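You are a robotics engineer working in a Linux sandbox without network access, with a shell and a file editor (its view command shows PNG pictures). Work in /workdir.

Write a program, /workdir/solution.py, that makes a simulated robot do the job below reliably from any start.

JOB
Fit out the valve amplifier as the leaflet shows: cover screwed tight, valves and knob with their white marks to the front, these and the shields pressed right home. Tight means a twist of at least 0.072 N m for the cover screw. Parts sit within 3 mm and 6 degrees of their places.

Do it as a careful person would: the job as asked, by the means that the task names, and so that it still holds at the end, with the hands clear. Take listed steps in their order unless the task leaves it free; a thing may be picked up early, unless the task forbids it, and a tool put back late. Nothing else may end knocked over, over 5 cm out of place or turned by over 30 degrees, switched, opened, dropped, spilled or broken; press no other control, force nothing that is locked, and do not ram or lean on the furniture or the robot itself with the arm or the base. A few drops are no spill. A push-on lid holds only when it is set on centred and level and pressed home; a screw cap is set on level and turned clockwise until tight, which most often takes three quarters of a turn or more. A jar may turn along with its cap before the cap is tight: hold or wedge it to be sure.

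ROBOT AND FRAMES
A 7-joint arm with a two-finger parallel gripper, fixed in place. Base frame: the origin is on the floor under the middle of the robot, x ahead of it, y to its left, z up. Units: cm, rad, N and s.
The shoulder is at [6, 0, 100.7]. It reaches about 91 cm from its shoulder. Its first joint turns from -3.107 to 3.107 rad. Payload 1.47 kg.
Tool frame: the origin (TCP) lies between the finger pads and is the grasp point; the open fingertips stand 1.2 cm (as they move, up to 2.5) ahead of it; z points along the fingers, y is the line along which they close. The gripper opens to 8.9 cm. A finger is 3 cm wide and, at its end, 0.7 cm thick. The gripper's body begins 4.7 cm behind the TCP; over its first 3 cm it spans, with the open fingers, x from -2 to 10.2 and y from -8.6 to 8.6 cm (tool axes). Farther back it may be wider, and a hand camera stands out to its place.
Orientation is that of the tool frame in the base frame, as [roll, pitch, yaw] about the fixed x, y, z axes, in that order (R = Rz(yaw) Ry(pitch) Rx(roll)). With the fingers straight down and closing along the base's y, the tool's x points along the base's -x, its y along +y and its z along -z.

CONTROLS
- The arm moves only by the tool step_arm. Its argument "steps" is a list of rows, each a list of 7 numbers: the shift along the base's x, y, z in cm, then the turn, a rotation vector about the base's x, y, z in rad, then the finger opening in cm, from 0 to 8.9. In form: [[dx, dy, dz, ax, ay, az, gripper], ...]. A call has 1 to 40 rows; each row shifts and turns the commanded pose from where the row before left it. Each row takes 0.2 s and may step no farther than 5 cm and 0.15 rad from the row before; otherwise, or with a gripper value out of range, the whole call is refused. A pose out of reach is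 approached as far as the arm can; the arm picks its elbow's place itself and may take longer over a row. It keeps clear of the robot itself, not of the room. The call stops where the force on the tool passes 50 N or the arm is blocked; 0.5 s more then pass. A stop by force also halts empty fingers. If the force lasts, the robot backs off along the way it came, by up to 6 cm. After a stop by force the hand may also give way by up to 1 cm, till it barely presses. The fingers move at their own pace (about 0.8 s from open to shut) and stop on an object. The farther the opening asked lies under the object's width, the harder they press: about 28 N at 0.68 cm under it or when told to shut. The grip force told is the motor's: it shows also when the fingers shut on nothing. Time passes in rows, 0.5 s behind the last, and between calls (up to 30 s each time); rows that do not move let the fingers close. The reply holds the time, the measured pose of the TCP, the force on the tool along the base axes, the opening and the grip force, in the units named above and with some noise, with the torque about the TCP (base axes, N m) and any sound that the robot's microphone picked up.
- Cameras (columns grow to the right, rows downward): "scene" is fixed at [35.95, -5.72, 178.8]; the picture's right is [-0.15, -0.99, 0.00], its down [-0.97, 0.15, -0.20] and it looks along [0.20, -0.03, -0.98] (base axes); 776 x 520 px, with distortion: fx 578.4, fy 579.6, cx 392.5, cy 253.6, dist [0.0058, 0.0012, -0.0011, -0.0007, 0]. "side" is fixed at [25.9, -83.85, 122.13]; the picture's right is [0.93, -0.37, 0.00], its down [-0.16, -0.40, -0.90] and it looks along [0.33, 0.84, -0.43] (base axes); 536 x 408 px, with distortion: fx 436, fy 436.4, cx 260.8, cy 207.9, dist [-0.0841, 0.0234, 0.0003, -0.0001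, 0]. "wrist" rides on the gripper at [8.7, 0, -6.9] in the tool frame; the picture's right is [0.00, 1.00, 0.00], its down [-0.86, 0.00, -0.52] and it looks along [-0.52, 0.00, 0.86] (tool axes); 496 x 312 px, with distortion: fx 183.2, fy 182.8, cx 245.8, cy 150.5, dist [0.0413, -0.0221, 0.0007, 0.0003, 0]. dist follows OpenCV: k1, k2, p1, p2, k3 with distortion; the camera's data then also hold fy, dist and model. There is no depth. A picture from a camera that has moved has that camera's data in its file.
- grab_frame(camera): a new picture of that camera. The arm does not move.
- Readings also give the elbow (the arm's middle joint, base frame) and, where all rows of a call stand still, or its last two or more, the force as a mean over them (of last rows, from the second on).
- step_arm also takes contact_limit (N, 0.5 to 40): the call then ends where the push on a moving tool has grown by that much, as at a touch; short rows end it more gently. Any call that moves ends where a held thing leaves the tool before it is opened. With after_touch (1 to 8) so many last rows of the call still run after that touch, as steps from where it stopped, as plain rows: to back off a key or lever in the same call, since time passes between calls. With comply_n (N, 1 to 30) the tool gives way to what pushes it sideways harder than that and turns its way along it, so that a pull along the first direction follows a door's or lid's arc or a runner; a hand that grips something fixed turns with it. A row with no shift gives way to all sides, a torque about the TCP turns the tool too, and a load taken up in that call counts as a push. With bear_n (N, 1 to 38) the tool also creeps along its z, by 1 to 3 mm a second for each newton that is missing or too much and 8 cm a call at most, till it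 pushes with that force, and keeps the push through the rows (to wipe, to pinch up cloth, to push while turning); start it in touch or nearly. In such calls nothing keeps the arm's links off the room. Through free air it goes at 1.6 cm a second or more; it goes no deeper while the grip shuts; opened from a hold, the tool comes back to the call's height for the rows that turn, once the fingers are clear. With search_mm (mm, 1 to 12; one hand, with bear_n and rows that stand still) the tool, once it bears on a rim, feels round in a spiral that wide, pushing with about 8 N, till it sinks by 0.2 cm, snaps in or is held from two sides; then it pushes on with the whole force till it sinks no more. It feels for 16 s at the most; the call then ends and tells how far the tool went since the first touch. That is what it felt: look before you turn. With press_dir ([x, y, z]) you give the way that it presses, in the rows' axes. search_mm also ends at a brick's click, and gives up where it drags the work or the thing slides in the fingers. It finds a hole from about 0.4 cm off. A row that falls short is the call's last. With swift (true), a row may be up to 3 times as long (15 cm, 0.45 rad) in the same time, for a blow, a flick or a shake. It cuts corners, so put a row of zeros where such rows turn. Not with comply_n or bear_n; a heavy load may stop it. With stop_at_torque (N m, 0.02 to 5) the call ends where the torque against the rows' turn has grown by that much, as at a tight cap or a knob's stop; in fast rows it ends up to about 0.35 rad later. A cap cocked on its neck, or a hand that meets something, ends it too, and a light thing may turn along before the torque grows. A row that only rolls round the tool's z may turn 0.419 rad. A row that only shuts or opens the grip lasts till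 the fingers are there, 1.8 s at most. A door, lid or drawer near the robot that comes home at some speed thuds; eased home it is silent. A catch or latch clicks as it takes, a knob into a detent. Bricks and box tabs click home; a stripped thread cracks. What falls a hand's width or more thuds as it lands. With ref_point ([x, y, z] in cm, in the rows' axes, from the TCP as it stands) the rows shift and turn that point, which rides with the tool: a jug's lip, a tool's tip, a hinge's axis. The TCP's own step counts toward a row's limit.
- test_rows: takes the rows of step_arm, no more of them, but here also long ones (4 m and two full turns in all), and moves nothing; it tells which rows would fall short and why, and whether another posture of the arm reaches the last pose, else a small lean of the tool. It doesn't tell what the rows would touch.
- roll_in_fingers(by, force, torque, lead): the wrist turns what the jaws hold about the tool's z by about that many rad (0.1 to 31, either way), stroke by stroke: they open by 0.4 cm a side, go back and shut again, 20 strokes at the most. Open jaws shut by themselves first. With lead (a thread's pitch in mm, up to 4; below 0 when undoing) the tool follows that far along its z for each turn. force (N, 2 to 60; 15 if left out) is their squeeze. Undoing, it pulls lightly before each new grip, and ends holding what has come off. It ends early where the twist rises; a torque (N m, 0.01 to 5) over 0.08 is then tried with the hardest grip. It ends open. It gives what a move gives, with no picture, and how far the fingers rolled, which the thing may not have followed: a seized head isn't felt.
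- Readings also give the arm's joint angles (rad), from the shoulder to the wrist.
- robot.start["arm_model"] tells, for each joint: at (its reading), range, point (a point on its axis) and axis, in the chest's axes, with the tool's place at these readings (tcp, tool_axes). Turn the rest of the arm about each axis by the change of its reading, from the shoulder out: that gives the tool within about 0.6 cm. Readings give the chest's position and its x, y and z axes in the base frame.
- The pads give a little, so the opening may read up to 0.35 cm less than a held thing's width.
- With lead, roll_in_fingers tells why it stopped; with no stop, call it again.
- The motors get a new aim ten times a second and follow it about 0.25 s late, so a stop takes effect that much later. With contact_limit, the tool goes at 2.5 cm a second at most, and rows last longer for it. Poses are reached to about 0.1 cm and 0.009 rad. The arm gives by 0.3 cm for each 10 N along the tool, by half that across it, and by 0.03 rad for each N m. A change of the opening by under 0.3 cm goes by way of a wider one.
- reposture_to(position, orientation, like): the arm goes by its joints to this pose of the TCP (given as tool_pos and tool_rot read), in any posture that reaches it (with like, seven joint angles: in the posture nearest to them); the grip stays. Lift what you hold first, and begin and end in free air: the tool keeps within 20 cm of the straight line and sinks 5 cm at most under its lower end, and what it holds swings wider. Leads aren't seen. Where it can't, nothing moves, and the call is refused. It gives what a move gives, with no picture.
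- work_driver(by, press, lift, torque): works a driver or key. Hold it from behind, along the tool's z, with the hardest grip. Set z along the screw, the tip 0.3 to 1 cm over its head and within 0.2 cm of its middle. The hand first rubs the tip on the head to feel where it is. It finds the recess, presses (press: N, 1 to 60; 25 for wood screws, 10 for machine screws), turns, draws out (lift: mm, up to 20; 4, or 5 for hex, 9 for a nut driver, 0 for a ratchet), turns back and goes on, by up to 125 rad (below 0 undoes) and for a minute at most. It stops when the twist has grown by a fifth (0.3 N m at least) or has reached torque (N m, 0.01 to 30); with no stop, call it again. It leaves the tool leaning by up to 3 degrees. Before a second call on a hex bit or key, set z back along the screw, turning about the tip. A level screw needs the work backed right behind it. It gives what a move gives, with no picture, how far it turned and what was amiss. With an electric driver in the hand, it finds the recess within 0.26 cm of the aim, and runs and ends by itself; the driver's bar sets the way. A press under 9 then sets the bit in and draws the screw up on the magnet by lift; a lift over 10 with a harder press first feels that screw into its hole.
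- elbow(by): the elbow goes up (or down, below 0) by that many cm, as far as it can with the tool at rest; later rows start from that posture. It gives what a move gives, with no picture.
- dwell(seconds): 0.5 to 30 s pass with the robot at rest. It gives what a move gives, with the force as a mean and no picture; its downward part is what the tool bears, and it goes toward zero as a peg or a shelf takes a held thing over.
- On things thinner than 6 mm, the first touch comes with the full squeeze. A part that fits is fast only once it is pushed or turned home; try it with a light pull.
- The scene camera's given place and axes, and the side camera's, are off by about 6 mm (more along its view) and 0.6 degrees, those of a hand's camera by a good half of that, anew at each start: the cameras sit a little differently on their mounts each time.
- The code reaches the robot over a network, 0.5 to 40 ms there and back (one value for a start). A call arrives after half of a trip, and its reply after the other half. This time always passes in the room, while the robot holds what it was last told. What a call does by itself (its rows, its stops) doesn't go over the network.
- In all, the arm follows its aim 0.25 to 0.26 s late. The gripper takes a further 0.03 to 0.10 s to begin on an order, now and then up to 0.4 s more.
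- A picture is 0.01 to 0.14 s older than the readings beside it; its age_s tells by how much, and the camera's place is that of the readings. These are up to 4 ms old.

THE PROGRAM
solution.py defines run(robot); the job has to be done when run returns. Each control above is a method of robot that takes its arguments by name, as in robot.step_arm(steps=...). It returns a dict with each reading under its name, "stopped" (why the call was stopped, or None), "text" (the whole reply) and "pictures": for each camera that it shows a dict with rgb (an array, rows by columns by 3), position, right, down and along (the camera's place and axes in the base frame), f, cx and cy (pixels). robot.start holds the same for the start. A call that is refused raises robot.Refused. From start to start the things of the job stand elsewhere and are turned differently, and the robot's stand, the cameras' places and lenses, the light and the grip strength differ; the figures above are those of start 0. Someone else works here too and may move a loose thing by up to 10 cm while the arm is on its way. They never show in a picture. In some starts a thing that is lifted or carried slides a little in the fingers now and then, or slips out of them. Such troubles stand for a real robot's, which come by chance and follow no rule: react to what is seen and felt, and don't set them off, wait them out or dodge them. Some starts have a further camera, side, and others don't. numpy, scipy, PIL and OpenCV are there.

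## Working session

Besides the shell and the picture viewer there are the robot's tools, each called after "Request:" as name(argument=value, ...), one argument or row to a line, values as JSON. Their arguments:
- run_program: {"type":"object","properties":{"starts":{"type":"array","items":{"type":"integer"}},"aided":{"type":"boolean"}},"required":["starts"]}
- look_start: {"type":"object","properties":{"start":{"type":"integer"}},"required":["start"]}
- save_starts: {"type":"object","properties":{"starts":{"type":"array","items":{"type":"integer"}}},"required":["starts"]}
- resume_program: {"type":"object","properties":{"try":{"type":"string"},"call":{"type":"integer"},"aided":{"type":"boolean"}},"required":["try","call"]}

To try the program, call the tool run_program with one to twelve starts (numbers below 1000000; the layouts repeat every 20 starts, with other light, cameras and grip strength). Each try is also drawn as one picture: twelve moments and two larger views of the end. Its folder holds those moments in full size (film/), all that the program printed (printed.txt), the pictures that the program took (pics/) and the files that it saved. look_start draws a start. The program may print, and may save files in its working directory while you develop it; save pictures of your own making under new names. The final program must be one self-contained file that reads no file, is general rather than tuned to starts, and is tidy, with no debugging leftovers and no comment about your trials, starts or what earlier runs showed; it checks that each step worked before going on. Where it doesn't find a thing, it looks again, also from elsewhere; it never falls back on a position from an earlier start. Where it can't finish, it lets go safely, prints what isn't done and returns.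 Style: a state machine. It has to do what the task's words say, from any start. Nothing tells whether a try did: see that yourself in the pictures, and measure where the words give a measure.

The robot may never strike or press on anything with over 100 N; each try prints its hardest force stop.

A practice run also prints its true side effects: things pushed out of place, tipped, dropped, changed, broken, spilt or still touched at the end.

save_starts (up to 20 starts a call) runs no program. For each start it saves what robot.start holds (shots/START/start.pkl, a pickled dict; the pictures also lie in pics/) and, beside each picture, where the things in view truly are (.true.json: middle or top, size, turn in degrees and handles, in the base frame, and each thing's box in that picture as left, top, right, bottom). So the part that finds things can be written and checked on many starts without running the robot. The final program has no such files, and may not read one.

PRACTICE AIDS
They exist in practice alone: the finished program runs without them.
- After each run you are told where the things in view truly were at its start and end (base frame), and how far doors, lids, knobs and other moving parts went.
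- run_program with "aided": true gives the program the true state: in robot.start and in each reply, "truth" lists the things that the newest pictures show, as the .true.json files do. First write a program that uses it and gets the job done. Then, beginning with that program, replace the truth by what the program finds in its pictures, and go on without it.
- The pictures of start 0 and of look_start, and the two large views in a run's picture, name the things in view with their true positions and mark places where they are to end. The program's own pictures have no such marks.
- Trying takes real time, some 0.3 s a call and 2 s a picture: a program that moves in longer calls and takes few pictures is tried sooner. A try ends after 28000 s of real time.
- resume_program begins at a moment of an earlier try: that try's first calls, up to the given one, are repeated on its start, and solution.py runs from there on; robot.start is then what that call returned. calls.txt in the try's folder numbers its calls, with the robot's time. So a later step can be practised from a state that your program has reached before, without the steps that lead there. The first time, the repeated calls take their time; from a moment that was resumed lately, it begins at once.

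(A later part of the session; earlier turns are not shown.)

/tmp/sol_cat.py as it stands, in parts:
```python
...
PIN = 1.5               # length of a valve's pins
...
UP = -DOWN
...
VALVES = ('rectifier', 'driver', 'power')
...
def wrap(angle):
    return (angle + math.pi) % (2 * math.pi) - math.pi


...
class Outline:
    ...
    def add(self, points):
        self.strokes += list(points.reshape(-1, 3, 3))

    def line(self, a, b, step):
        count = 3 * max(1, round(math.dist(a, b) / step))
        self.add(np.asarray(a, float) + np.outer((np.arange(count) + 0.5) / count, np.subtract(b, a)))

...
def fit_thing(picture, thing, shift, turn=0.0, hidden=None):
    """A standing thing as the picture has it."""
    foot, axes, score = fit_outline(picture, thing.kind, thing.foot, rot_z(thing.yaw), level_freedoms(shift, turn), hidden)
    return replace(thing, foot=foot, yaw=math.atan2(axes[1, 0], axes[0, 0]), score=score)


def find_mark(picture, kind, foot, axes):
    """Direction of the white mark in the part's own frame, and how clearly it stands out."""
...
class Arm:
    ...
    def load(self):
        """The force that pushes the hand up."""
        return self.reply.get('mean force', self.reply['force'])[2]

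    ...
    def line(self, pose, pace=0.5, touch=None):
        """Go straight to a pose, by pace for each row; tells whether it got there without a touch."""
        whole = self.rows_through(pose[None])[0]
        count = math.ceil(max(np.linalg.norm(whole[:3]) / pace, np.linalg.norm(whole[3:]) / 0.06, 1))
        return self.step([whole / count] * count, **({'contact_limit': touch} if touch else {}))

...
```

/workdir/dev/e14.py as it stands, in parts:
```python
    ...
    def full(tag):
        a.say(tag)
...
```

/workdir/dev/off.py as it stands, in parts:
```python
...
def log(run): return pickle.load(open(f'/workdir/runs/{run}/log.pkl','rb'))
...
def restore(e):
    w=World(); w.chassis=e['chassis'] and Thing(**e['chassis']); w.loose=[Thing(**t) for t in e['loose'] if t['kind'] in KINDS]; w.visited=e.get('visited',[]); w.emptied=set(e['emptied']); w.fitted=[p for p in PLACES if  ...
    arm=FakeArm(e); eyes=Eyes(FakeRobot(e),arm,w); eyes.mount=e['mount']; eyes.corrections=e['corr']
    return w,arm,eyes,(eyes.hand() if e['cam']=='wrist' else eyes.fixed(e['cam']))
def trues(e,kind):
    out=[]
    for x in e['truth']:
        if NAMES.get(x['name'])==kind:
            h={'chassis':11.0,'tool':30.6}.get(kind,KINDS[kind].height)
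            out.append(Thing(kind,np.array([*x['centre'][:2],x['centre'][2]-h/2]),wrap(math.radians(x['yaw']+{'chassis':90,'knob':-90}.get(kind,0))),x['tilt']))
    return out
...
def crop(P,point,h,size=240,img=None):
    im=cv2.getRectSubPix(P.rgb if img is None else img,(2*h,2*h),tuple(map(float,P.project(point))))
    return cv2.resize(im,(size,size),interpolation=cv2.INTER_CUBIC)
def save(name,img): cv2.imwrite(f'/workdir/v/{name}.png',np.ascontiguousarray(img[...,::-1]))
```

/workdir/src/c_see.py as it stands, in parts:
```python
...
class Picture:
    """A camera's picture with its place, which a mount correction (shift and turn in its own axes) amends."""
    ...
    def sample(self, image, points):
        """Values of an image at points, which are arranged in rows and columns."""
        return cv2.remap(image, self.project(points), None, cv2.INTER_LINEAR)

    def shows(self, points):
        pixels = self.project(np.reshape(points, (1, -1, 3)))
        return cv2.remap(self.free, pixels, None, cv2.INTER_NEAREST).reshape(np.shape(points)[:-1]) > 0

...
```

```bash
cd /workdir; cat dev/tr.sh; cat dev/pk.py; cat dev/off.py; cat dev/v_pics.py
```

```text
#!/bin/bash
# tr.sh RUN FROM TO : compact trace lines
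sed -n "$2,$3p" /workdir/runs/$1/trace.txt | sed -e "s/ Mz=[-0-9.]* gap=[0-9.]*//; s/\['stopped in row \([0-9]*\): the force.*/STOP/; s/  */ /g; s/\[ /[/g; s/ \]/]/g; s/ foot / /; s/, / /g" | grep -v "fit chassis" | cut -c1-130
# pk.py RUN... : one line per peck of press_in / press_top
import sys,re
for run in sys.argv[1:]:
    cur=None; out=''
    def flush():
        global cur,out
        if cur: out+=f" [{cur['x']:+.2f},{cur['y']:+.2f} z{cur['z']:.2f} F{cur['F']:.0f}{' SNAP' if cur['snap'] else ''}]"
        cur=None
    st=''
    for l in open(f'/workdir/runs/{run}/trace.txt'):
        m=re.match(r'#\d+ t=\S+ (\w+) (.*)',l)
        if m:
            flush(); st=m.group(1)
            if out: print('     ',out); out=''
            if st in('press_in','press_top'): print(run[4:],l.split()[0],st,m.group(2),'|',last if st=='press_in' else '')
        elif 'in hand' in l: last=re.sub(' +',' ',l[l.index('err'):].strip())
        elif st in('press_in','press_top'):
            m=re.match(r'\s+#\d+ foot \[(.*?)\] (\w+) \[(.*?)\]',l)
            if m:
                p=[float(v) for v in m.group(1).split()]; F=float(m.group(3).split(',')[2])
                if m.group(2)=='line' and cur and cur['n']: flush()
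                if cur is None: cur=dict(x=p[0],y=p[1],z=p[2],F=0,snap=False,n=0)
                if m.group(2)=='line': cur.update(x=p[0],y=p[1])
                else: cur['n']+=1
                cur['z']=min(cur['z'],p[2]); cur['F']=max(cur['F'],F); cur['snap']|='snap' in l
# offline helpers: all sources in this namespace, logs as pictures
import pickle, sys, glob, os
os.environ['OMP_NUM_THREADS']='1'
_src=''.join(open(p).read() for p in sorted(glob.glob('/workdir/src/[a-z]_*.py'))); open('/tmp/sol_cat.py','w').write(_src)
exec(compile(_src,'/tmp/sol_cat.py','exec'))
np.set_printoptions(precision=2, suppress=True, linewidth=200)
NAMES = {'amplifier chassis': 'chassis', 'transformer cover': 'cover', 'cover screw': 'screw', 'volume knob': 'knob', 'rectifier valve': 'rectifier', 'driver valve': 'driver', 'power valve': 'power', 'valve shield': 'shield', 'valve rack': 'rack', 'cover screw block': 'block', 'blue screwdriver block': 'stand', 'electric cross screwdriver': 'tool'}
def log(run): return pickle.load(open(f'/workdir/runs/{run}/log.pkl','rb'))
class FakeArm(Arm):
    def __init__(s,e): s.note(e['reply']); s.opening=s.gap
class FakeRobot:
    def __init__(s,e): s.e=e
    def grab_frame(s,camera): return {'pictures':{camera:s.e['pic']}}
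def restore(e):
    w=World(); w.chassis=e['chassis'] and Thing(**e['chassis']); w.loose=[Thing(**t) for t in e['loose'] if t['kind'] in KINDS]; w.visited=e.get('visited',[]); w.emptied=set(e['emptied']); w.fitted=[p for p in PLACES if p.name in e['fitted']]
    arm=FakeArm(e); eyes=Eyes(FakeRobot(e),arm,w); eyes.mount=e['mount']; eyes.corrections=e['corr']
    return w,arm,eyes,(eyes.hand() if e['cam']=='wrist' else eyes.fixed(e['cam']))
def trues(e,kind):
    out=[]
    for x in e['truth']:
        if NAMES.get(x['name'])==kind:
            h={'chassis':11.0,'tool':30.6}.get(kind,KINDS[kind].height)
            out.append(Thing(kind,np.array([*x['centre'][:2],x['centre'][2]-h/2]),wrap(math.radians(x['yaw']+{'chassis':90,'knob':-90}.get(kind,0))),x['tilt']))
    return out
def true_near(e,kind,at): return min(trues(e,kind),key=lambda t:math.dist(t.foot,at),default=None)
def crop(P,point,h,size=240,img=None):
    im=cv2.getRectSubPix(P.rgb if img is None else img,(2*h,2*h),tuple(map(float,P.project(point))))
    return cv2.resize(im,(size,size),interpolation=cv2.INTER_CUBIC)
def save(name,img): cv2.imwrite(f'/workdir/v/{name}.png',np.ascontiguousarray(img[...,::-1]))
# v_pics.py RUN n n n ... : montage of logged pictures
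exec(open('dev/off.py').read())
D=log(sys.argv[1]); ims=[]
for n in map(int,sys.argv[2:]):
    e=min(D['log'],key=lambda e:abs(e['n']-n)); im=np.asarray(e['pic']['rgb']).copy(); im=cv2.resize(im,(620,390)); im=(255*(im/255.)**0.75).astype(np.uint8)
    cv2.putText(im,f"{e['n']} {e['state']}",(5,15),0,0.5,(255,255,0),1); ims.append(im)
while len(ims)%2: ims.append(0*ims[0])
save('pics',np.vstack([np.hstack(ims[i:i+2]) for i in range(0,len(ims),2)]))
```

```bash
cd /workdir; python3 dev/pk.py 035_start0 035_start8 2>&1 | head -70
```

```text
start0 #153 press_in knob | err [ 0.03 0.05 -0.13] yaw 0.9 tilt 0
       [-0.08,+0.06 z0.23 F4 SNAP]
start0 #192 press_in rectifier | err [ 0.07 0.01 -0.16] yaw 0.6 tilt 1
       [-0.08,+0.15 z-1.48 F12 SNAP]
start0 #239 press_in right driver valve | err [ 0.05 0.06 -0.11] yaw 0.1 tilt 0
       [-0.08,-0.02 z-1.41 F12 SNAP]
start0 #287 press_in left driver valve | err [-0.03 -0.05 -0.05] yaw -52.3 tilt 0
       [-0.05,-0.02 z0.17 F10] [-0.15,+0.22 z0.17 F10] [+0.02,-0.17 z0.17 F11] [+0.28,+0.02 z0.18 F9] [-0.17,-0.04 z0.17 F10] [-0.24,+0.22 z0.18 F10] [+0.33,-0.39 z0.17 F10] [+0.05,+0.21 z0.18 F10]
start0 #390 press_in left driver valve | err [-0.06 0.06 -0.02] yaw -53.0 tilt 0
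       [-0.01,+0.15 z0.05 F9] [+0.04,-0.05 z0.05 F10] [+0.06,-0.26 z0.07 F10] [-0.13,-0.07 z0.05 F11] [-0.15,+0.04 z0.05 F9] [-0.12,+0.05 z0.06 F10] [+0.02,-0.35 z0.06 F10] [+0.03,-0.19 z0.07 F10]
start0 #502 press_in left driver valve | err [-0.04 0.06 0.01] yaw -53.3 tilt 0
       [-0.01,+0.06 z0.10 F13] [+0.02,-0.07 z0.11 F11] [-0.02,+0.09 z0.13 F10] [+0.10,-0.28 z0.12 F9] [-0.18,-0.09 z0.10 F10] [-0.19,+0.13 z0.12 F10] [-0.12,-0.01 z0.11 F10] [-0.17,+0.19 z0.09 F11]
start0 #609 press_in left driver valve | err [-0.01 -0.01 -0.07] yaw -53.2 tilt 0
       [+0.11,+0.01 z0.07 F10] [-0.02,+0.12 z0.05 F9] [+0.08,-0.00 z0.07 F10] [-0.14,+0.11 z0.05 F11] [-0.14,+0.20 z0.06 F10] [-0.16,+0.15 z0.06 F10] [+0.24,-0.04 z0.06 F9] [-0.24,+0.02 z0.05 F10]
start0 #718 press_in left driver valve | err [ 0.02 -0.01 0.04] yaw -54.2 tilt 0
       [+0.09,+0.01 z0.12 F10] [+0.13,-0.12 z0.11 F10] [-0.04,+0.10 z0.10 F10] [+0.01,+0.08 z0.10 F10] [-0.03,-0.15 z0.10 F9] [-0.11,-0.08 z0.10 F10] [+0.24,-0.35 z0.11 F9] [-0.29,+0.05 z0.11 F9]
start0 #823 press_in left driver valve | err [ 0.02 0.02 -0.02] yaw -54.1 tilt 0
       [-0.03,-0.03 z0.05 F11] [-0.06,+0.07 z0.07 F10] [+0.04,-0.22 z0.05 F11] [-0.10,+0.27 z0.07 F10] [-0.22,+0.26 z0.04 F12] [+0.09,-0.07 z0.05 F11] [-0.06,-0.15 z0.05 F10] [-0.20,+0.04 z0.07 F10]
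start0 #935 press_in left driver valve | err [ 0.06 -0.01 -0.08] yaw -54.2 tilt 0
       [-0.04,-0.01 z0.06 F11] [+0.03,+0.09 z0.06 F11] [+0.20,-0.21 z0.07 F10] [-0.02,+0.11 z0.06 F10] [-0.07,-0.27 z0.07 F9] [+0.08,+0.10 z0.09 F10] [-0.11,+0.21 z0.07 F9] [-0.06,-0.23 z0.06 F10]
start0 #1048 press_in left driver valve | err [0.01 0.01 0.04] yaw -54.1 tilt 0
       [+0.12,+0.11 z0.09 F10] [-0.04,+0.00 z0.07 F10] [+0.16,-0.05 z0.10 F10] [-0.02,+0.26 z0.09 F10] [+0.22,-0.25 z0.11 F10] [-0.07,-0.20 z0.10 F9] [-0.23,+0.05 z0.10 F9] [+0.12,+0.18 z0.10 F10]
start8 #153 press_in knob | err [ 0.08 0.03 -0. ] yaw -0.1 tilt 0
       [+0.06,+0.04 z0.24 F3 SNAP]
start8 #190 press_in rectifier | err [-0.09 0. 0.13] yaw 0.9 tilt 1
       [+0.04,+0.08 z-1.22 F13 SNAP]
start8 #233 press_in right driver valve | err [-0.05 -0.03 0.04] yaw -2.2 tilt 0
       [+0.07,+0.04 z-1.33 F13 SNAP]
start8 #333 press_in left driver valve | err [-0.02 0. -0.08] yaw -101.0 tilt 0
       [-0.04,+0.02 z-0.01 F9] [-0.04,+0.04 z-0.02 F10] [-0.23,+0.15 z-0.05 F10] [+0.14,-0.12 z-0.00 F9] [-0.14,-0.12 z-0.01 F9] [-0.01,-0.18 z-0.00 F10] [-0.24,+0.06 z-0.02 F10] [+0.27,+0.02 z-0.00 F9]
start8 #451 press_in left driver valve | err [ 0. 0.01 -0.01] yaw -104.5 tilt 0
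       [+0.05,-0.08 z0.03 F9] [-0.19,+0.09 z-0.00 F10] [+0.15,-0.17 z0.03 F9] [-0.26,-0.04 z-0.02 F10] [-0.00,-0.15 z0.01 F9] [-0.12,-0.07 z0.02 F9] [-0.24,-0.12 z0.02 F9] [-0.24,+0.07 z0.01 F9]
start8 #569 press_in left driver valve | err [-0.03 0.02 0.08] yaw -105.0 tilt 0
       [-0.00,+0.07 z0.06 F10] [-0.07,-0.07 z0.04 F9] [+0.02,-0.13 z0.06 F10] [-0.20,-0.06 z0.05 F10] [-0.23,+0.14 z0.03 F9] [-0.18,+0.05 z0.05 F10] [+0.15,-0.21 z0.06 F10] [+0.13,-0.20 z0.05 F11]
start8 #685 press_in left driver valve | err [ 0.18 -0.1 -0.22] yaw -105.0 tilt 2
       [-0.08,+0.01 z-0.20 F11] [-0.07,-0.04 z-0.21 F12] [-0.16,+0.02 z-0.20 F11] [-0.26,+0.14 z-0.19 F11] [-0.10,-0.12 z-0.22 F12] [+0.20,-0.05 z-0.21 F12] [-0.22,+0.09 z-0.20 F11] [-0.26,-0.02 z-0.19 F12]
start8 #845 press_in left driver valve | err [ 0.03 -0.06 -0.03] yaw -105.0 tilt 0
       [-0.02,-0.03 z-0.02 F10] [-0.00,-0.03 z-0.02 F9] [-0.19,+0.17 z-0.04 F10] [+0.20,-0.15 z-0.02 F10] [-0.30,+0.05 z-0.02 F10] [-0.23,+0.11 z-0.02 F10] [+0.27,+0.17 z-0.01 F9] [+0.39,-0.20 z-0.01 F10]
```

```bash
cd /workdir; for s in 0 8 11; do echo "== $s"; grep -v "^      #" runs/035_start$s/trace.txt | awk '/locate left driver/{f=1} f' | head -22 | cut -c1-170; done
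```

```text
== 0
#271 t=432.5 locate left driver valve
    driver [57.8  16.37 73.99] s=0.71 err [ 0.    0.07 -0.11] yaw -52.6 tilt 0
   hold [-0.8   0.    6.55] lean 7.0 spin 60.0
#277 t=454.3 approach left driver valve
    driver [57.77 16.32 73.99] s=0.67 err [-0.03  0.02 -0.11] yaw -52.6 tilt 0
#279 t=462.8 grasp left driver valve
   hold [-0.87  0.    6.52] lean 7.0 spin 60.0
#285 t=470.5 carry left driver valve
   hold [-0.87  0.    6.48] lean 6.9 spin 60.0
   in hand driver [47.87 -1.25 81.85] s=0.00 err [-0.03 -0.05 -0.05] yaw -52.3 tilt 0
   fit chassis [53.79 -8.03 72.89] s=0.00 err [-0.01 -0.03 -0.11] yaw -0.3 tilt 0
#287 t=473.2 press_in left driver valve
press_in: the left driver valve does not go in
#385 t=571.8 recover left driver valve
#388 t=576.4 carry left driver valve
   hold [-0.82  0.    6.6 ] lean 7.1 spin 60.0
   in hand driver [47.94 -1.14 81.88] s=0.00 err [-0.06  0.06 -0.02] yaw -53.0 tilt 0
   fit chassis [53.79 -8.03 72.89] s=0.00 err [-0.01 -0.03 -0.11] yaw -0.3 tilt 0
#390 t=578.3 press_in left driver valve
press_in: the left driver valve does not go in
#497 t=686.4 recover left driver valve
#500 t=691.0 carry left driver valve
== 8
#273 t=421.5 locate left driver valve
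    driver [60.12 19.01 74.05] s=0.66 err [ 0.02  0.11 -0.05] yaw 1.0 tilt 0
   hold [1.48 0.   6.43] lean -13.0 spin -20.0
#279 t=442.6 approach left driver valve
approach: the driver no longer stands as it did
#281 t=444.8 recover left driver valve
#283 t=447.1 locate left driver valve
locate: no driver is found
#294 t=489.9 recover left driver valve
#296 t=492.2 survey left driver valve
    [('stand', [81.7, -23.5], 0.64), ('other stand', [72.4, 43.4], 0.63), ('rack', [64.1, 22.3], np.float64(0.74)), ('shield', [56.4, -23.2], 0.75), ('shield', [55.6, -33
#298 t=498.3 sweep left driver valve
    [('stand', [81.7, -23.5], 0.64), ('other stand', [72.4, 43.4], 0.63), ('rack', [64.1, 22.3], np.float64(0.74)), ('shield', [56.4, -23.2], 0.75), ('shield', [55.6, -33
#298 t=498.3 locate left driver valve
locate: no driver is found
#309 t=541.3 recover left driver valve
#311 t=543.7 locate left driver valve
    driver [60.15 18.98 74.05] s=0.64 err [ 0.05  0.08 -0.05] yaw -100.8 tilt 0
   hold [0.  0.  6.6] lean 0.0 spin 30.0
#323 t=583.0 approach left driver valve
    driver [60.1  18.83 74.05] s=0.68 err [-0.   -0.07 -0.05] yaw -100.8 tilt 0
#325 t=585.8 grasp left driver valve
== 11
#270 t=416.4 locate left driver valve
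locate: no driver is found
#281 t=454.9 recover left driver valve
#283 t=457.6 locate left driver valve
locate: no driver is found
#295 t=495.3 recover left driver valve
#297 t=498.1 survey left driver valve
    [('stand', [81.4, -18.0], 0.61), ('rack', [70.6, 25.9], np.float64(0.72)), ('shield', [49.1, -19.3], 0.78), ('shield', [48.8, -28.3], 0.76), ('block', [67.8, -27.8], 
#300 t=505.6 sweep left driver valve
    [('stand', [81.4, -18.0], 0.61), ('rack', [70.6, 25.9], np.float64(0.72)), ('shield', [49.1, -19.3], 0.78), ('shield', [48.8, -28.3], 0.76), ('block', [67.8, -27.8], 
#300 t=505.6 locate left driver valve
locate: no driver is found
#311 t=548.6 recover left driver valve
#313 t=551.6 locate left driver valve
locate: no driver is found
#325 t=589.1 recover left driver valve
#327 t=592.0 survey left driver valve
    [('stand', [81.5, -18.0], 0.64), ('rack', [70.6, 25.9], np.float64(0.72)), ('shield', [49.1, -19.3], 0.8), ('shield', [48.8, -28.3], 0.75), ('block', [67.8, -27.8], 0
#329 t=595.8 sweep left driver valve
    [('stand', [81.5, -18.0], 0.64), ('rack', [70.6, 25.9], np.float64(0.72)), ('shield', [49.1, -19.3], 0.8), ('shield', [48.8, -28.3], 0.75), ('block', [67.8, -27.8], 0
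#329 t=595.8 locate left driver valve
locate: no driver is found
```

```bash
cd /workdir; cat src/d_fit.py
```

```text
class Outline:
    """The edges of a kind that show from an eye point, as short strokes of three points in the kind's own frame."""

    def __init__(self, kind, eye):
        self.eye, self.facing, self.strokes = eye, math.atan2(eye[1], eye[0]), []
        shape = KINDS.get(kind)
        if kind in HOLES:
            self.box(*shape.half, 0.0, shape.height, 1.2)
        elif kind == 'tool':
            self.screwdriver(shape.height)
        elif kind == 'cover':
            self.box(*shape.half, 0.0, shape.height, 1.0)
            for u, side in itertools.product(SLOTS, (-0.15, 0.15)):
                self.line((u + side, -1.5, shape.height), (u + side, 1.5, shape.height), 1.5)
            for u in (-3.9, 3.9):
                self.arc(0.3, shape.height, centre=(u, 0.0))
        elif kind in VALVES:
            side, foot, neck, cap, cap_height = VALVE_LOOKS[kind]
            self.tube(side, PIN + 0.3, PIN + 2.4, foot=False)
            self.arc(foot, PIN, 1.25)
            self.arc(neck, PIN + 2.55, 0.9)
            self.arc(cap, cap_height)
        elif kind == 'shield':
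            self.tube(2.07, 0.0, shape.height, 1.5)
            self.arc(2.07, shape.height)
            self.arc(0.9, shape.height)
        elif kind == 'knob':
            self.tube(shape.radius, 0.0, shape.height)
            self.arc(shape.radius, shape.height, 1.3, back=True)
        elif kind == 'screw':
            self.arc(shape.radius, shape.height - 0.15)
            self.tube(0.2, 0.8, 1.2, 0.4, foot=False)
        elif kind == 'post':
            self.arc(0.55, 0.0)
            self.arc(0.25, 0.0)
        elif kind == 'chassis':
            for name, u, v, w in LANDMARKS:
                self.strokes += [stroke + (u, v, DECK + w) for stroke in Outline(name, eye - (u, v, DECK + w)).strokes]
        else:
            self.socket(kind)

    def screwdriver(self, top):
        """The white cross on its top, the rims of its body and the body's two outer edges."""
        for turn in (rot_z(quarter * math.pi / 2) for quarter in range(4)):
            for side in (-0.12, 0.12):
                self.line(turn @ (0.18, side, top), turn @ (0.5, side, top), 0.16)
            self.line(turn @ (0.53, -0.08, top), turn @ (0.53, 0.08, top), 0.16)
            facing = self.eye @ turn[:, 0] > 2.1
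            self.line(*(turn @ (2.08, end, TOOL_SKIRT if facing else top - 0.3) for end in (-1.5, 1.5)), 0.5)
            if facing != (self.eye @ turn[:, 1] > 2.1):
                self.line(turn @ (2.0, 2.0, TOOL_SKIRT + 0.5), turn @ (2.0, 2.0, top - 1.0), 2.0)

    def socket(self, kind):
        """The pin holes of a socket, or the dots round the knob's shaft, with the white dot in front."""
        if kind == 'dial':
            dots = [(1.85, angle, 0.13) for angle in range(-120, 151, 30)] + [(1.85, 180, 0.25)]
        elif kind == 'small socket':
            dots = [(0.963, angle, 0.22) for angle in (180, 90, -90, 30, -30)] + [(2.4, 180, 0.25)]
        else:
            dots = [(0.8, 44, 0.25), (0.8, -44, 0.25), (0.826, 134, 0.25), (0.826, -134, 0.25), (2.4, 180, 0.25)]
            self.arc(1.6, 0.0)
        for distance, angle, radius in dots:
            self.arc(radius, 0.0, centre=(rot_z(math.radians(angle)) @ [distance, 0, 0])[:2])

    def add(self, points):
        self.strokes += list(points.reshape(-1, 3, 3))

    def line(self, a, b, step):
        count = 3 * max(1, round(math.dist(a, b) / step))
        self.add(np.asarray(a, float) + np.outer((np.arange(count) + 0.5) / count, np.subtract(b, a)))

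    def arc(self, radius, z, span=math.pi, centre=(0.0, 0.0), back=False):
        count = 3 * max(6 if span > 3 else 4, round(2 * span * radius / 0.6))
        angles = self.facing + math.pi * back + span * (2 * (np.arange(count) + 0.5) / count - 1)
        self.add(np.stack([centre[0] + radius * np.cos(angles), centre[1] + radius * np.sin(angles), np.full(count, z)], 1))

    def tube(self, radius, low, high, step=0.6, foot=True):
        edge = math.acos(min(radius / math.hypot(*self.eye[:2]), 1.0))
        for angle in (self.facing - edge, self.facing + edge):
            self.line(rot_z(angle) @ [radius, 0, low], rot_z(angle) @ [radius, 0, high], step)
        if foot:
            self.arc(radius, low, edge)

    def box(self, half_u, half_v, low, high, step):
        corners = np.array([(-half_u, -half_v), (half_u, -half_v), (half_u, half_v), (-half_u, half_v)])
        for a, b in zip(corners, np.roll(corners, -1, 0)):
            self.line((*a, high), (*b, high), step)
            if (self.eye[:2] - (a + b) / 2) @ unit(a + b) > 1.0:
                self.line((*a, low), (*b, low), step)


# Landmarks on the bare chassis: look, u, v, height over the deck.
LANDMARKS = (('socket', -0.2, 0.0, 0.04), ('socket', -0.4, 11.8, 0.04), ('socket', -0.4, -11.8, 0.04),
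             ('small socket', -6.0, 6.8, 0.04), ('small socket', -6.0, -6.8, 0.04), ('dial', -6.6, 0.0, 0.01),
             ('post', 6.6, 3.9, POST), ('post', 6.6, -3.9, POST))


def level_freedoms(shift, turn=0.0):
    """How far a standing thing may be from where it is expected: rows of a shift and a turn."""
    return np.array([[shift, 0, 0, 0, 0, 0], [0, shift, 0, 0, 0, 0], [0, 0, 0, 0, 0, turn]])[:3 if turn else 2]


def fit_outline(picture, kind, foot, axes, freedoms, hidden=None):
    """Move a thing within its freedoms until its edges lie on the picture's: foot, axes and a score from 0 to 1."""
    amounts, score = np.zeros(len(freedoms)), 0.0

    def placed(amount):
        twist = amount @ freedoms
        return foot + twist[:3], Rotation.from_rotvec(twist[3:]).as_matrix() @ axes

    for pixel_step in (1.2, 0.5, 0.2, 0.08):
        at, turned = placed(amounts)
        own = np.array(Outline(kind, (picture.place - at) @ turned).strokes)
        clear = picture.shows(at + own @ turned.T).all(1)
        if hidden is not None:
            clear &= ~hidden(at + own[:, 1] @ turned.T)
        if clear.sum() < max(6, 0.3 * len(own)):
            return foot, axes, 0.0
        own = own[clear]
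        pixels = picture.project(at + own @ turned.T)
        along = unit(pixels[:, 2] - pixels[:, 0])
        moves = np.array([picture.project(a + own @ t.T) - pixels for a, t in map(placed, amounts + 0.1 * np.eye(len(amounts)))]) * 10
        steps = pixel_step / np.maximum(np.abs(moves).max((1, 2, 3)), 1.0)
        counts = np.minimum(np.ceil(1 / steps), 14) if pixel_step > 1 else np.full(len(steps), 3)
        steps = 1 / counts if pixel_step > 1 else steps
        grid = np.array(list(itertools.product(*(np.arange(-n, n + 1) * step for n, step in zip(counts, steps)))))
        trials = (pixels + np.tensordot(grid, moves, 1)).reshape(len(grid), -1, 2).astype(np.float32)
        slope_x, slope_y = (cv2.remap(image, trials, None, cv2.INTER_LINEAR).reshape(len(grid), -1, 3, 3).mean(2)
                            for image in picture.slopes)
        contrast = np.linalg.norm(slope_x * along[:, 1:] - slope_y * along[:, :1], axis=2)
        scores = (contrast / (contrast + 0.05)).mean(1)
        best = np.argmax(scores - 0.02 * ((amounts + grid) ** 2).sum(1))
        amounts, score = amounts + grid[best], float(scores[best])
    return *placed(amounts), score


def fit_thing(picture, thing, shift, turn=0.0, hidden=None):
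    """A standing thing as the picture has it."""
    foot, axes, score = fit_outline(picture, thing.kind, thing.foot, rot_z(thing.yaw), level_freedoms(shift, turn), hidden)
    return replace(thing, foot=foot, yaw=math.atan2(axes[1, 0], axes[0, 0]), score=score)


def find_mark(picture, kind, foot, axes):
    """Direction of the white mark in the part's own frame, and how clearly it stands out."""
    step = math.radians(1.5)
    eye = (picture.place - foot) @ axes
    angles = math.atan2(eye[1], eye[0]) + np.arange(-120, 120) * step
    if kind == 'knob':
        rings, width, span = [(r, KINDS[kind].height) for r in np.linspace(0.65, 1.2, 6)], 16, 120
    else:
        rings, width, span = [(VALVE_LOOKS[kind][0] + 0.01, z) for z in np.linspace(PIN + 0.45, PIN + 2.0, 8)], 10, 36
    own = np.array([np.stack([r * np.cos(angles), r * np.sin(angles), np.full(len(angles), z)], 1) for r, z in rings])
    points = foot + own @ axes.T
    blue = cv2.GaussianBlur(np.log(picture.rgb[..., 2].astype(np.float32) + 12.0), (0, 0), 0.5)
    rows = picture.sample(blue, points)
    flanks = np.roll(rows, width, 1), np.roll(rows, -width, 1)
    ridge = np.median(np.where(picture.shows(points), rows - np.maximum(*flanks), 0.0), axis=0)
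    ridge[np.abs(np.arange(-120, 120)) > span] = 0.0
    best = int(np.argmax(ridge))
    around = np.arange(best - width, best + width + 1)
    profile = rows.mean(0).take(around, mode='wrap')
    profile -= np.linspace(profile[0], profile[-1], len(profile))
    weights = np.maximum(profile - 0.4 * profile.max(), 0) + 1e-9
    return wrap(angles[0] + step * (weights @ around) / weights.sum()), float(ridge[best])


def find_line(picture, foot, axes, reach):
    """The white line on a knob, near the knob's own x: its direction, the knob's foot as it tells, and the match."""
    step, margin = 0.02, round(reach / 0.02)
    along, across = np.meshgrid(np.arange(-10 - margin, 59 + margin) * step, np.arange(-22 - margin, 23 + margin) * step)
    bar = ((along > 0.25) & (np.abs(across) < 0.13)).astype(np.float32)
    template = cv2.GaussianBlur(bar, (0, 0), 0.07 / step)[margin:-margin, margin:-margin]
    own, grey = np.stack([along, across, np.full(bar.shape, KINDS['knob'].height)], -1), picture.rgb.astype(np.float32).mean(2)
    matches = []
    for angle in np.radians(np.arange(-20, 20.1, 0.5)):
        turned = axes @ rot_z(angle)
        scores = cv2.matchTemplate(picture.sample(grey, foot + own @ turned.T), template, cv2.TM_CCOEFF_NORMED)
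        _, score, _, at = cv2.minMaxLoc(scores)
        matches.append((angle, foot + turned[:, :2] @ (np.array(at) - margin) * step, score))
    return max(matches, key=lambda found: found[2])


def fit_screwdriver(picture, foot, axes):
    """The held screwdriver, whose x is toward the camera: foot, axes and the match.

    The white cross on its top gives the place of that end, and the lower edge of its blue body gives the tilt."""
    height, step = KINDS['tool'].height, 0.03
    top, red = foot + axes[:, 2] * height, np.log(picture.rgb[..., 0].astype(np.float32) + 12.0)
    plane = np.stack(np.meshgrid(*[np.arange(-70, 71) * step] * 2), -1)
    cross = ((np.abs(plane).max(2) < 0.53) & (np.abs(plane).min(2) < 0.12)).astype(np.float32)
    template, matches = cv2.GaussianBlur(cross, (0, 0), 1.3)[45:-45, 45:-45], []
    for centre in top + np.outer(np.arange(-1.2, 1.21, 0.1), unit(top - picture.place)):
        scores = cv2.matchTemplate(picture.sample(red, centre + plane @ axes[:, :2].T), template, cv2.TM_CCOEFF_NORMED)
        _, score, _, (column, row) = cv2.minMaxLoc(scores)
        matches.append((score, *(centre + axes[:, 0] * (peak(scores, row, column)[0] - 45) * step)))
    scores, centres = np.array(matches)[:, 0], np.array(matches)[:, 1:]
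    top = np.average(centres, 0, np.maximum(scores - scores.max() + 0.02, 0))
    rgb = cv2.GaussianBlur(picture.rgb.astype(np.float32), (0, 0), 0.7)
    blue = (rgb[..., 2] - rgb[..., 0]) / (rgb[..., 2] + rgb[..., 0] + 20)
    tilted = Rotation.from_rotvec(np.outer(np.arange(0.2, -0.2, -0.002), axes[:, 1])).as_matrix() @ axes
    skirt = np.array([(2.08, y, TOOL_SKIRT - height) for y in (-1.2, -0.9, -0.6, 0.6, 0.9, 1.2)])
    profile = picture.sample(np.clip(blue - np.median(blue), 0.0, 0.3), top + np.einsum('nij,kj->nki', tilted, skirt)).mean(1)
    drop = profile[:-16] - profile[16:]
    axes = tilted[8 + round(np.average(np.arange(len(drop)), weights=np.maximum(drop - 0.7 * drop.max(), 0) + 1e-9))]
    return top - axes[:, 2] * height, axes, float(scores.max()) * (drop.max() > 0.05)


def calibrate(pictures, chassis, mount):
    """Correct the hand camera's mount and the chassis' pose together, from the landmarks in several views."""
    own = np.array([(u, v, DECK + w) for _, u, v, w in LANDMARKS])

    def landmarks(x):
        return x[6:9] + own @ rot_z(x[9]).T

    def misses(x):
        for picture in pictures:
            picture.remount(x[:6])
        predicted = [picture.project(landmarks(x), float) for picture in pictures]
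        pixels = np.ravel([predicted[view][index] - pixel for view, index, pixel in seen])
        return np.r_[pixels / (1 + (pixels / 0.5) ** 2) ** 0.25, 1.2 * x[:3], 100.0 * x[3:6], 1.5 * (x[8] - BENCH_Z)]

    x = np.r_[mount, chassis.foot, chassis.yaw]
    for shift in (0.3, 0.15):
        seen = []
        for view, picture in enumerate(pictures):
            picture.remount(x[:6])
            whole = fit_thing(picture, Thing('chassis', x[6:9], x[9]), 3 * shift, 0.1 * shift)
            for index, (name, *_) in enumerate(LANDMARKS):
                found = fit_thing(picture, Thing(name, whole.point(*own[index]), whole.yaw), shift)
                if found.score > 0.45:
                    seen.append((view, index, picture.project(found.foot, float)))
        if len(seen) < 4 * len(pictures):
            raise Trouble('too few landmarks of the chassis are in view')
        result = least_squares(misses, x)
        x = result.x
    return x[:6], Thing('chassis', x[6:9], wrap(x[9]), 1.0), float(np.median(np.abs(result.fun)))


def find_chassis(picture, centre, half):
    """The match whose sockets and posts fit best, or None."""
    fits = [fit_thing(picture, guess, 0.8, 0.07) for guess in search(picture, 'chassis', centre, half, 5)]
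    best = max(fits, key=lambda thing: thing.score, default=None)
    return best if best is not None and best.score > 0.48 else None


def distinct(things):
    """The best-scoring things, less those that overlap a better one."""
    kept = []
    for thing in sorted(things, key=lambda t: -t.score):
        if all(math.dist(thing.foot, other.foot) > 0.8 * KINDS[thing.kind].width for other in kept):
            kept.append(thing)
    return kept
```

```bash
cd /workdir; cat > dev/t_mark.py <<'EOF'
# t_mark.py RUN... : marks of the valves in the rack in every wrist picture, against the truth
exec(open('dev/off.py').read())
rows=[]; ims=[]
for run in sys.argv[1:]:
    D=log(run)
    for e in D['log']:
        if e['cam']!='wrist' or e['state'] not in('locate','approach') or not e['step'] or 'driver valve' not in e['step'][1]: continue
        w,arm,eyes,P=restore(e)
        for t in trues(e,'driver'):
            if t.foot[2]>75 or not P.shows(t.foot+UP*2.5): continue
            f=fit_thing(P,t,0.35)
            m,c=find_mark(P,'driver',f.foot,np.eye(3))
            eye=P.place-t.foot
            face=math.degrees(wrap(t.yaw-math.atan2(eye[1],eye[0]))); el=math.degrees(math.atan2(eye[2]-2.5,math.hypot(*eye[:2])))
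            print(run,e['n'],e['state'],t.foot[:2],f's={f.score:.2f} d={np.linalg.norm(eye):.0f} el={el:.0f} face={face:.0f} err={math.degrees(wrap(m-t.yaw)):.0f} c={c:.3f}')
            if 'left' in e['step'][1] and len(ims)<24:
                im=crop(P,t.foot+UP*3.5,int(5*183/np.linalg.norm(eye)),200); cv2.putText(im,f"{run[9:]} {e['n']} f{face:.0f}",(2,12),0,0.45,(255,255,0),1); ims.append(im)
while len(ims)%6: ims.append(0*ims[0])
save('pics',np.vstack([np.hstack(ims[i:i+6]) for i in range(0,len(ims),6)]))
EOF
python3 dev/t_mark.py 035_start0 035_start8 035_start11 | head -60
```

```text
035_start0 227 locate [53.3 23.2] s=0.70 d=24 el=67 face=-36 err=-0 c=0.275
035_start0 227 locate [57.8 16.3] s=0.66 d=26 el=56 face=75 err=-70 c=0.027
035_start0 229 approach [53.3 23.2] s=0.75 d=23 el=65 face=-6 err=-0 c=0.335
035_start0 274 locate [57.8 16.3] s=0.63 d=26 el=56 face=74 err=-74 c=0.032
035_start0 277 locate [57.8 16.3] s=0.71 d=31 el=57 face=2 err=-53 c=0.093
035_start0 279 approach [57.8 16.3] s=0.66 d=23 el=71 face=115 err=-71 c=0.069
035_start8 222 locate [56.3 26.2] s=0.70 d=24 el=64 face=-48 err=-2 c=0.238
035_start8 222 locate [60.1 18.9] s=0.68 d=26 el=56 face=65 err=-7 c=0.034
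035_start8 224 approach [56.3 26.2] s=0.74 d=22 el=59 face=-21 err=1 c=0.267
035_start8 224 approach [60.1 18.9] s=0.70 d=26 el=47 face=79 err=-71 c=0.016
035_start8 276 locate [60.1 18.9] s=0.66 d=25 el=56 face=65 err=-7 c=0.081
035_start8 279 locate [60.1 18.9] s=0.66 d=25 el=56 face=-8 err=1 c=0.120
035_start8 281 approach [60.1 18.9] s=0.66 d=22 el=55 face=-21 err=-35 c=0.090
035_start8 285 locate [60.1 18.9] s=0.68 d=26 el=56 face=65 err=-65 c=0.049
035_start8 288 locate [60.1 18.9] s=0.66 d=26 el=56 face=-8 err=-45 c=0.053
035_start8 290 locate [60.1 18.9] s=0.66 d=30 el=56 face=94 err=-50 c=0.028
035_start8 292 locate [60.1 18.9] s=0.69 d=25 el=56 face=-36 err=-7 c=0.040
035_start8 294 locate [60.1 18.9] s=0.65 d=30 el=57 face=151 err=-99 c=0.047
035_start8 300 locate [60.1 18.9] s=0.66 d=26 el=56 face=65 err=-7 c=0.020
035_start8 303 locate [60.1 18.9] s=0.66 d=25 el=56 face=-8 err=-43 c=0.047
035_start8 305 locate [60.1 18.9] s=0.68 d=30 el=57 face=94 err=-75 c=0.025
035_start8 307 locate [60.1 18.9] s=0.69 d=26 el=56 face=-37 err=-3 c=0.083
035_start8 309 locate [60.1 18.9] s=0.64 d=30 el=57 face=151 err=-98 c=0.094
035_start8 314 locate [60.1 18.9] s=0.67 d=25 el=56 face=66 err=-67 c=0.040
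035_start8 317 locate [60.1 18.9] s=0.66 d=26 el=56 face=-8 err=-47 c=0.076
035_start8 319 locate [60.1 18.9] s=0.66 d=30 el=56 face=95 err=-86 c=0.021
035_start8 321 locate [60.1 18.9] s=0.68 d=25 el=56 face=-36 err=-2 c=0.041
035_start8 323 locate [60.1 18.9] s=0.64 d=30 el=57 face=152 err=-102 c=0.103
035_start8 325 approach [60.1 18.9] s=0.68 d=22 el=65 face=130 err=-76 c=0.055
035_start11 224 locate [62.3 28.3] s=0.65 d=24 el=68 face=-37 err=1 c=0.214
035_start11 224 locate [67.3 21.8] s=0.58 d=26 el=57 face=74 err=-46 c=0.026
035_start11 226 approach [62.3 28.3] s=0.70 d=23 el=65 face=-1 err=-0 c=0.273
035_start11 272 locate [67.3 21.8] s=0.57 d=26 el=56 face=75 err=-73 c=0.019
035_start11 275 locate [67.3 21.8] s=0.66 d=31 el=57 face=2 err=-58 c=0.017
035_start11 277 locate [67.3 21.8] s=0.58 d=31 el=57 face=103 err=-54 c=0.041
035_start11 279 locate [67.3 21.8] s=0.64 d=26 el=57 face=-54 err=65 c=0.033
035_start11 281 locate [67.3 21.8] s=0.64 d=26 el=57 face=161 err=-109 c=0.023
035_start11 286 locate [67.3 21.8] s=0.58 d=26 el=56 face=75 err=-73 c=0.023
035_start11 289 locate [67.3 21.8] s=0.65 d=31 el=57 face=2 err=-56 c=0.044
035_start11 291 locate [67.3 21.8] s=0.59 d=31 el=57 face=103 err=-60 c=0.021
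035_start11 293 locate [67.3 21.8] s=0.66 d=26 el=57 face=-55 err=60 c=0.019
035_start11 295 locate [67.3 21.8] s=0.64 d=26 el=57 face=160 err=-108 c=0.039
035_start11 302 locate [67.3 21.8] s=0.58 d=27 el=57 face=74 err=-64 c=0.017
035_start11 305 locate [67.3 21.8] s=0.66 d=31 el=57 face=2 err=-57 c=0.022
035_start11 307 locate [67.3 21.8] s=0.57 d=31 el=57 face=103 err=-52 c=0.019
035_start11 309 locate [67.3 21.8] s=0.65 d=26 el=57 face=-55 err=70 c=0.019
035_start11 311 locate [67.3 21.8] s=0.63 d=26 el=57 face=160 err=145 c=0.051
035_start11 316 locate [67.3 21.8] s=0.57 d=26 el=57 face=75 err=-71 c=0.041
035_start11 319 locate [67.3 21.8] s=0.66 d=31 el=57 face=2 err=-56 c=0.038
035_start11 321 locate [67.3 21.8] s=0.57 d=31 el=57 face=104 err=-84 c=0.037
035_start11 323 locate [67.3 21.8] s=0.67 d=26 el=57 face=-55 err=58 c=0.022
035_start11 325 locate [67.3 21.8] s=0.62 d=26 el=57 face=161 err=32 c=0.000
035_start11 331 locate [67.3 21.8] s=0.54 d=26 el=56 face=75 err=-75 c=0.009
035_start11 334 locate [67.3 21.8] s=0.66 d=31 el=57 face=1 err=-55 c=0.041
035_start11 336 locate [67.3 21.8] s=0.55 d=31 el=57 face=104 err=-97 c=0.020
035_start11 338 locate [67.3 21.8] s=0.64 d=26 el=56 face=-55 err=66 c=0.036
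035_start11 340 locate [67.3 21.8] s=0.64 d=26 el=57 face=161 err=144 c=0.045
035_start11 344 locate [67.3 21.8] s=0.57 d=26 el=57 face=75 err=-47 c=0.033
035_start11 347 locate [67.3 21.8] s=0.66 d=31 el=57 face=2 err=-56 c=0.039
035_start11 349 locate [67.3 21.8] s=0.58 d=31 el=57 face=104 err=-72 c=0.011
```

View /workdir/v/pics.png

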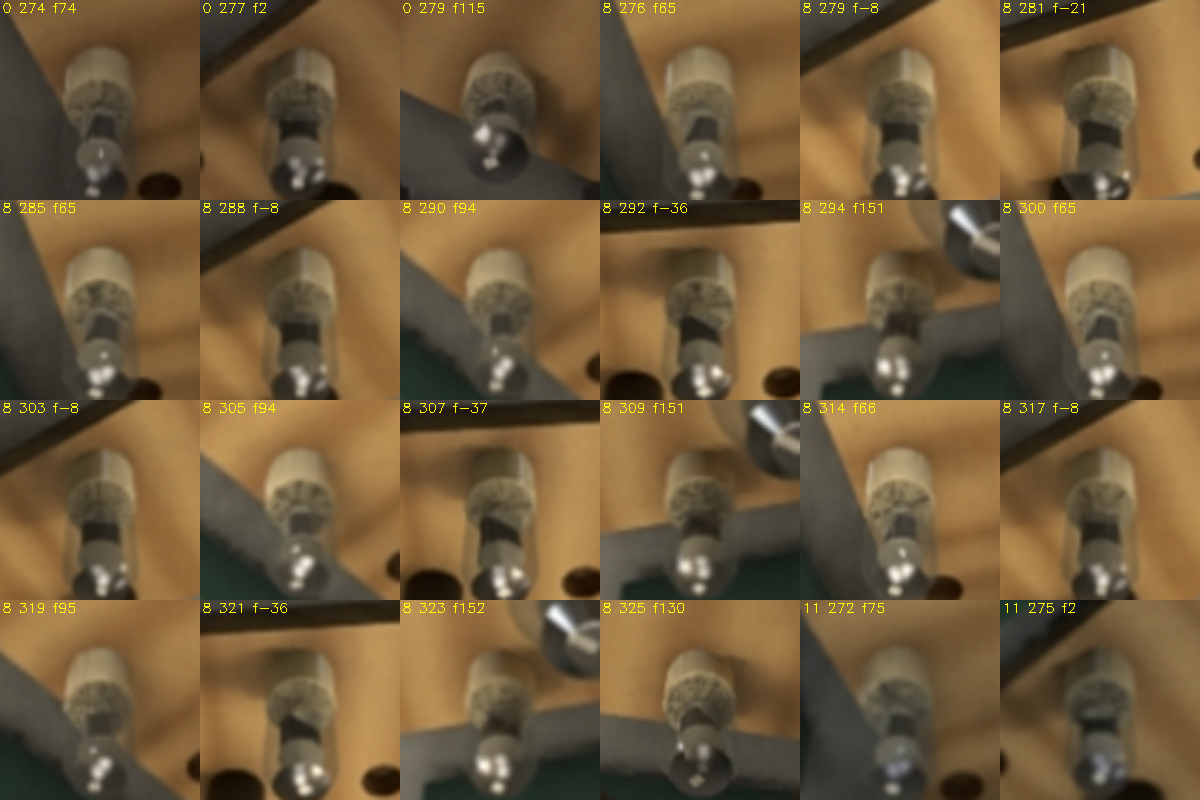

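```bash
cd /workdir; cat > dev/t_mark2.py <<'EOF'
# collect unwrapped bases of valves (in the rack and in hand) with the truth
exec(open('dev/off.py').read())
out=[]
for run in sorted(os.path.basename(p) for p in glob.glob('runs/03[35]_*')):
    if not os.path.exists(f'runs/{run}/log.pkl'): continue
    D=log(run); seen=set()
    for e in D['log']:
        if e['cam']!='wrist' or not e['step'] or e['state'] not in('locate','approach','grasp','carry'): continue
        kind={'rectifier':'rectifier'}.get(e['step'][1],'driver' if 'driver valve' in e['step'][1] else 'power' if 'power' in e['step'][1] else None)
        if kind is None or e['step'][0]!='fit': continue
        key=(e['step'],e['state'],tuple(np.round(e['reply']['tool_pos'],0)))
        if key in seen: continue
        seen.add(key)
        w,arm,eyes,P=restore(e)
        for t in trues(e,kind):
            inhand=e['state'] in('grasp','carry')
            if inhand and math.dist(t.foot[:2],arm.position[:2])>3.5: continue
            if not inhand and t.foot[2]>75: continue
            if not P.shows(t.foot+UP*2.5): continue
            f=fit_thing(P,t,0.35)
            if f.score<0.5: continue
            out.append(dict(run=run,n=e['n'],state=e['state'],kind=kind,pic=e['pic'],place=P.place,axes=P.axes,free=P.free,foot=f.foot,yaw=t.yaw,second='left' in e['step'][1]))
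pickle.dump(out,open('dev/marks.pkl','wb')); print(len(out),[ (k,sum(o['kind']==k for o in out)) for k in VALVES])
EOF
python3 dev/t_mark2.py
cat > dev/t_mark3.py <<'EOF'
exec(open('dev/off.py').read())
M=[m for m in pickle.load(open('dev/marks.pkl','rb')) if m['kind']=='driver']
def pic(m):
    P=Picture(m['pic'],m['place']); P.place,P.axes,P.free=m['place'],m['axes'],m['free']; return P
ims=[]
for m in M:
    P=pic(m); eye=P.place-m['foot']; a0=math.atan2(eye[1],eye[0]); face=wrap(m['yaw']-a0)
    mk,c=find_mark(P,'driver',m['foot'],np.eye(3))
    if abs(face)>0.9 or (c>0.15 and abs(wrap(mk-m['yaw']))<0.1): continue
    an=a0+np.radians(np.arange(-80,80,1.0)); zs=np.linspace(PIN+2.7,PIN-0.2,44)
    pts=m['foot']+np.array([np.stack([1.52*np.cos(an),1.52*np.sin(an),np.full(len(an),z)],1) for z in zs])
    rgb=P.sample(P.rgb.astype(np.float32),pts); L=np.log(rgb+12)
    def norm(x,s): return np.repeat(np.clip(128+(x-np.median(x[8:36]))*s,0,255)[...,None],3,2)
    im=np.hstack([np.clip(rgb*1.5,0,255),norm(L[...,2],250),norm(L[...,2]-L[...,0],700)]).astype(np.uint8).copy()
    for k in range(3): cv2.line(im,(int(k*160+80+math.degrees(face)),0),(int(k*160+80+math.degrees(face)),4),(255,0,0),1)
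    cv2.putText(im,f"{m['run'][1:3]}_{m['run'][9:]} {m['n']} {m['state'][0]}",(1,41),0,0.33,(0,255,255),1)
    ims.append(np.vstack([im,np.zeros((3,480,3),np.uint8)]))
print(len(M),len(ims)); ims=ims[:40]
while len(ims)%2: ims.append(0*ims[0])
save('pics',cv2.resize(np.vstack([np.hstack(ims[i:i+2]) for i in range(0,len(ims),2)]),None,fx=1.4,fy=1.4))
EOF
python3 dev/t_mark3.py
```

```text
186 [('rectifier', 40), ('driver', 99), ('power', 47)]
99 15
```

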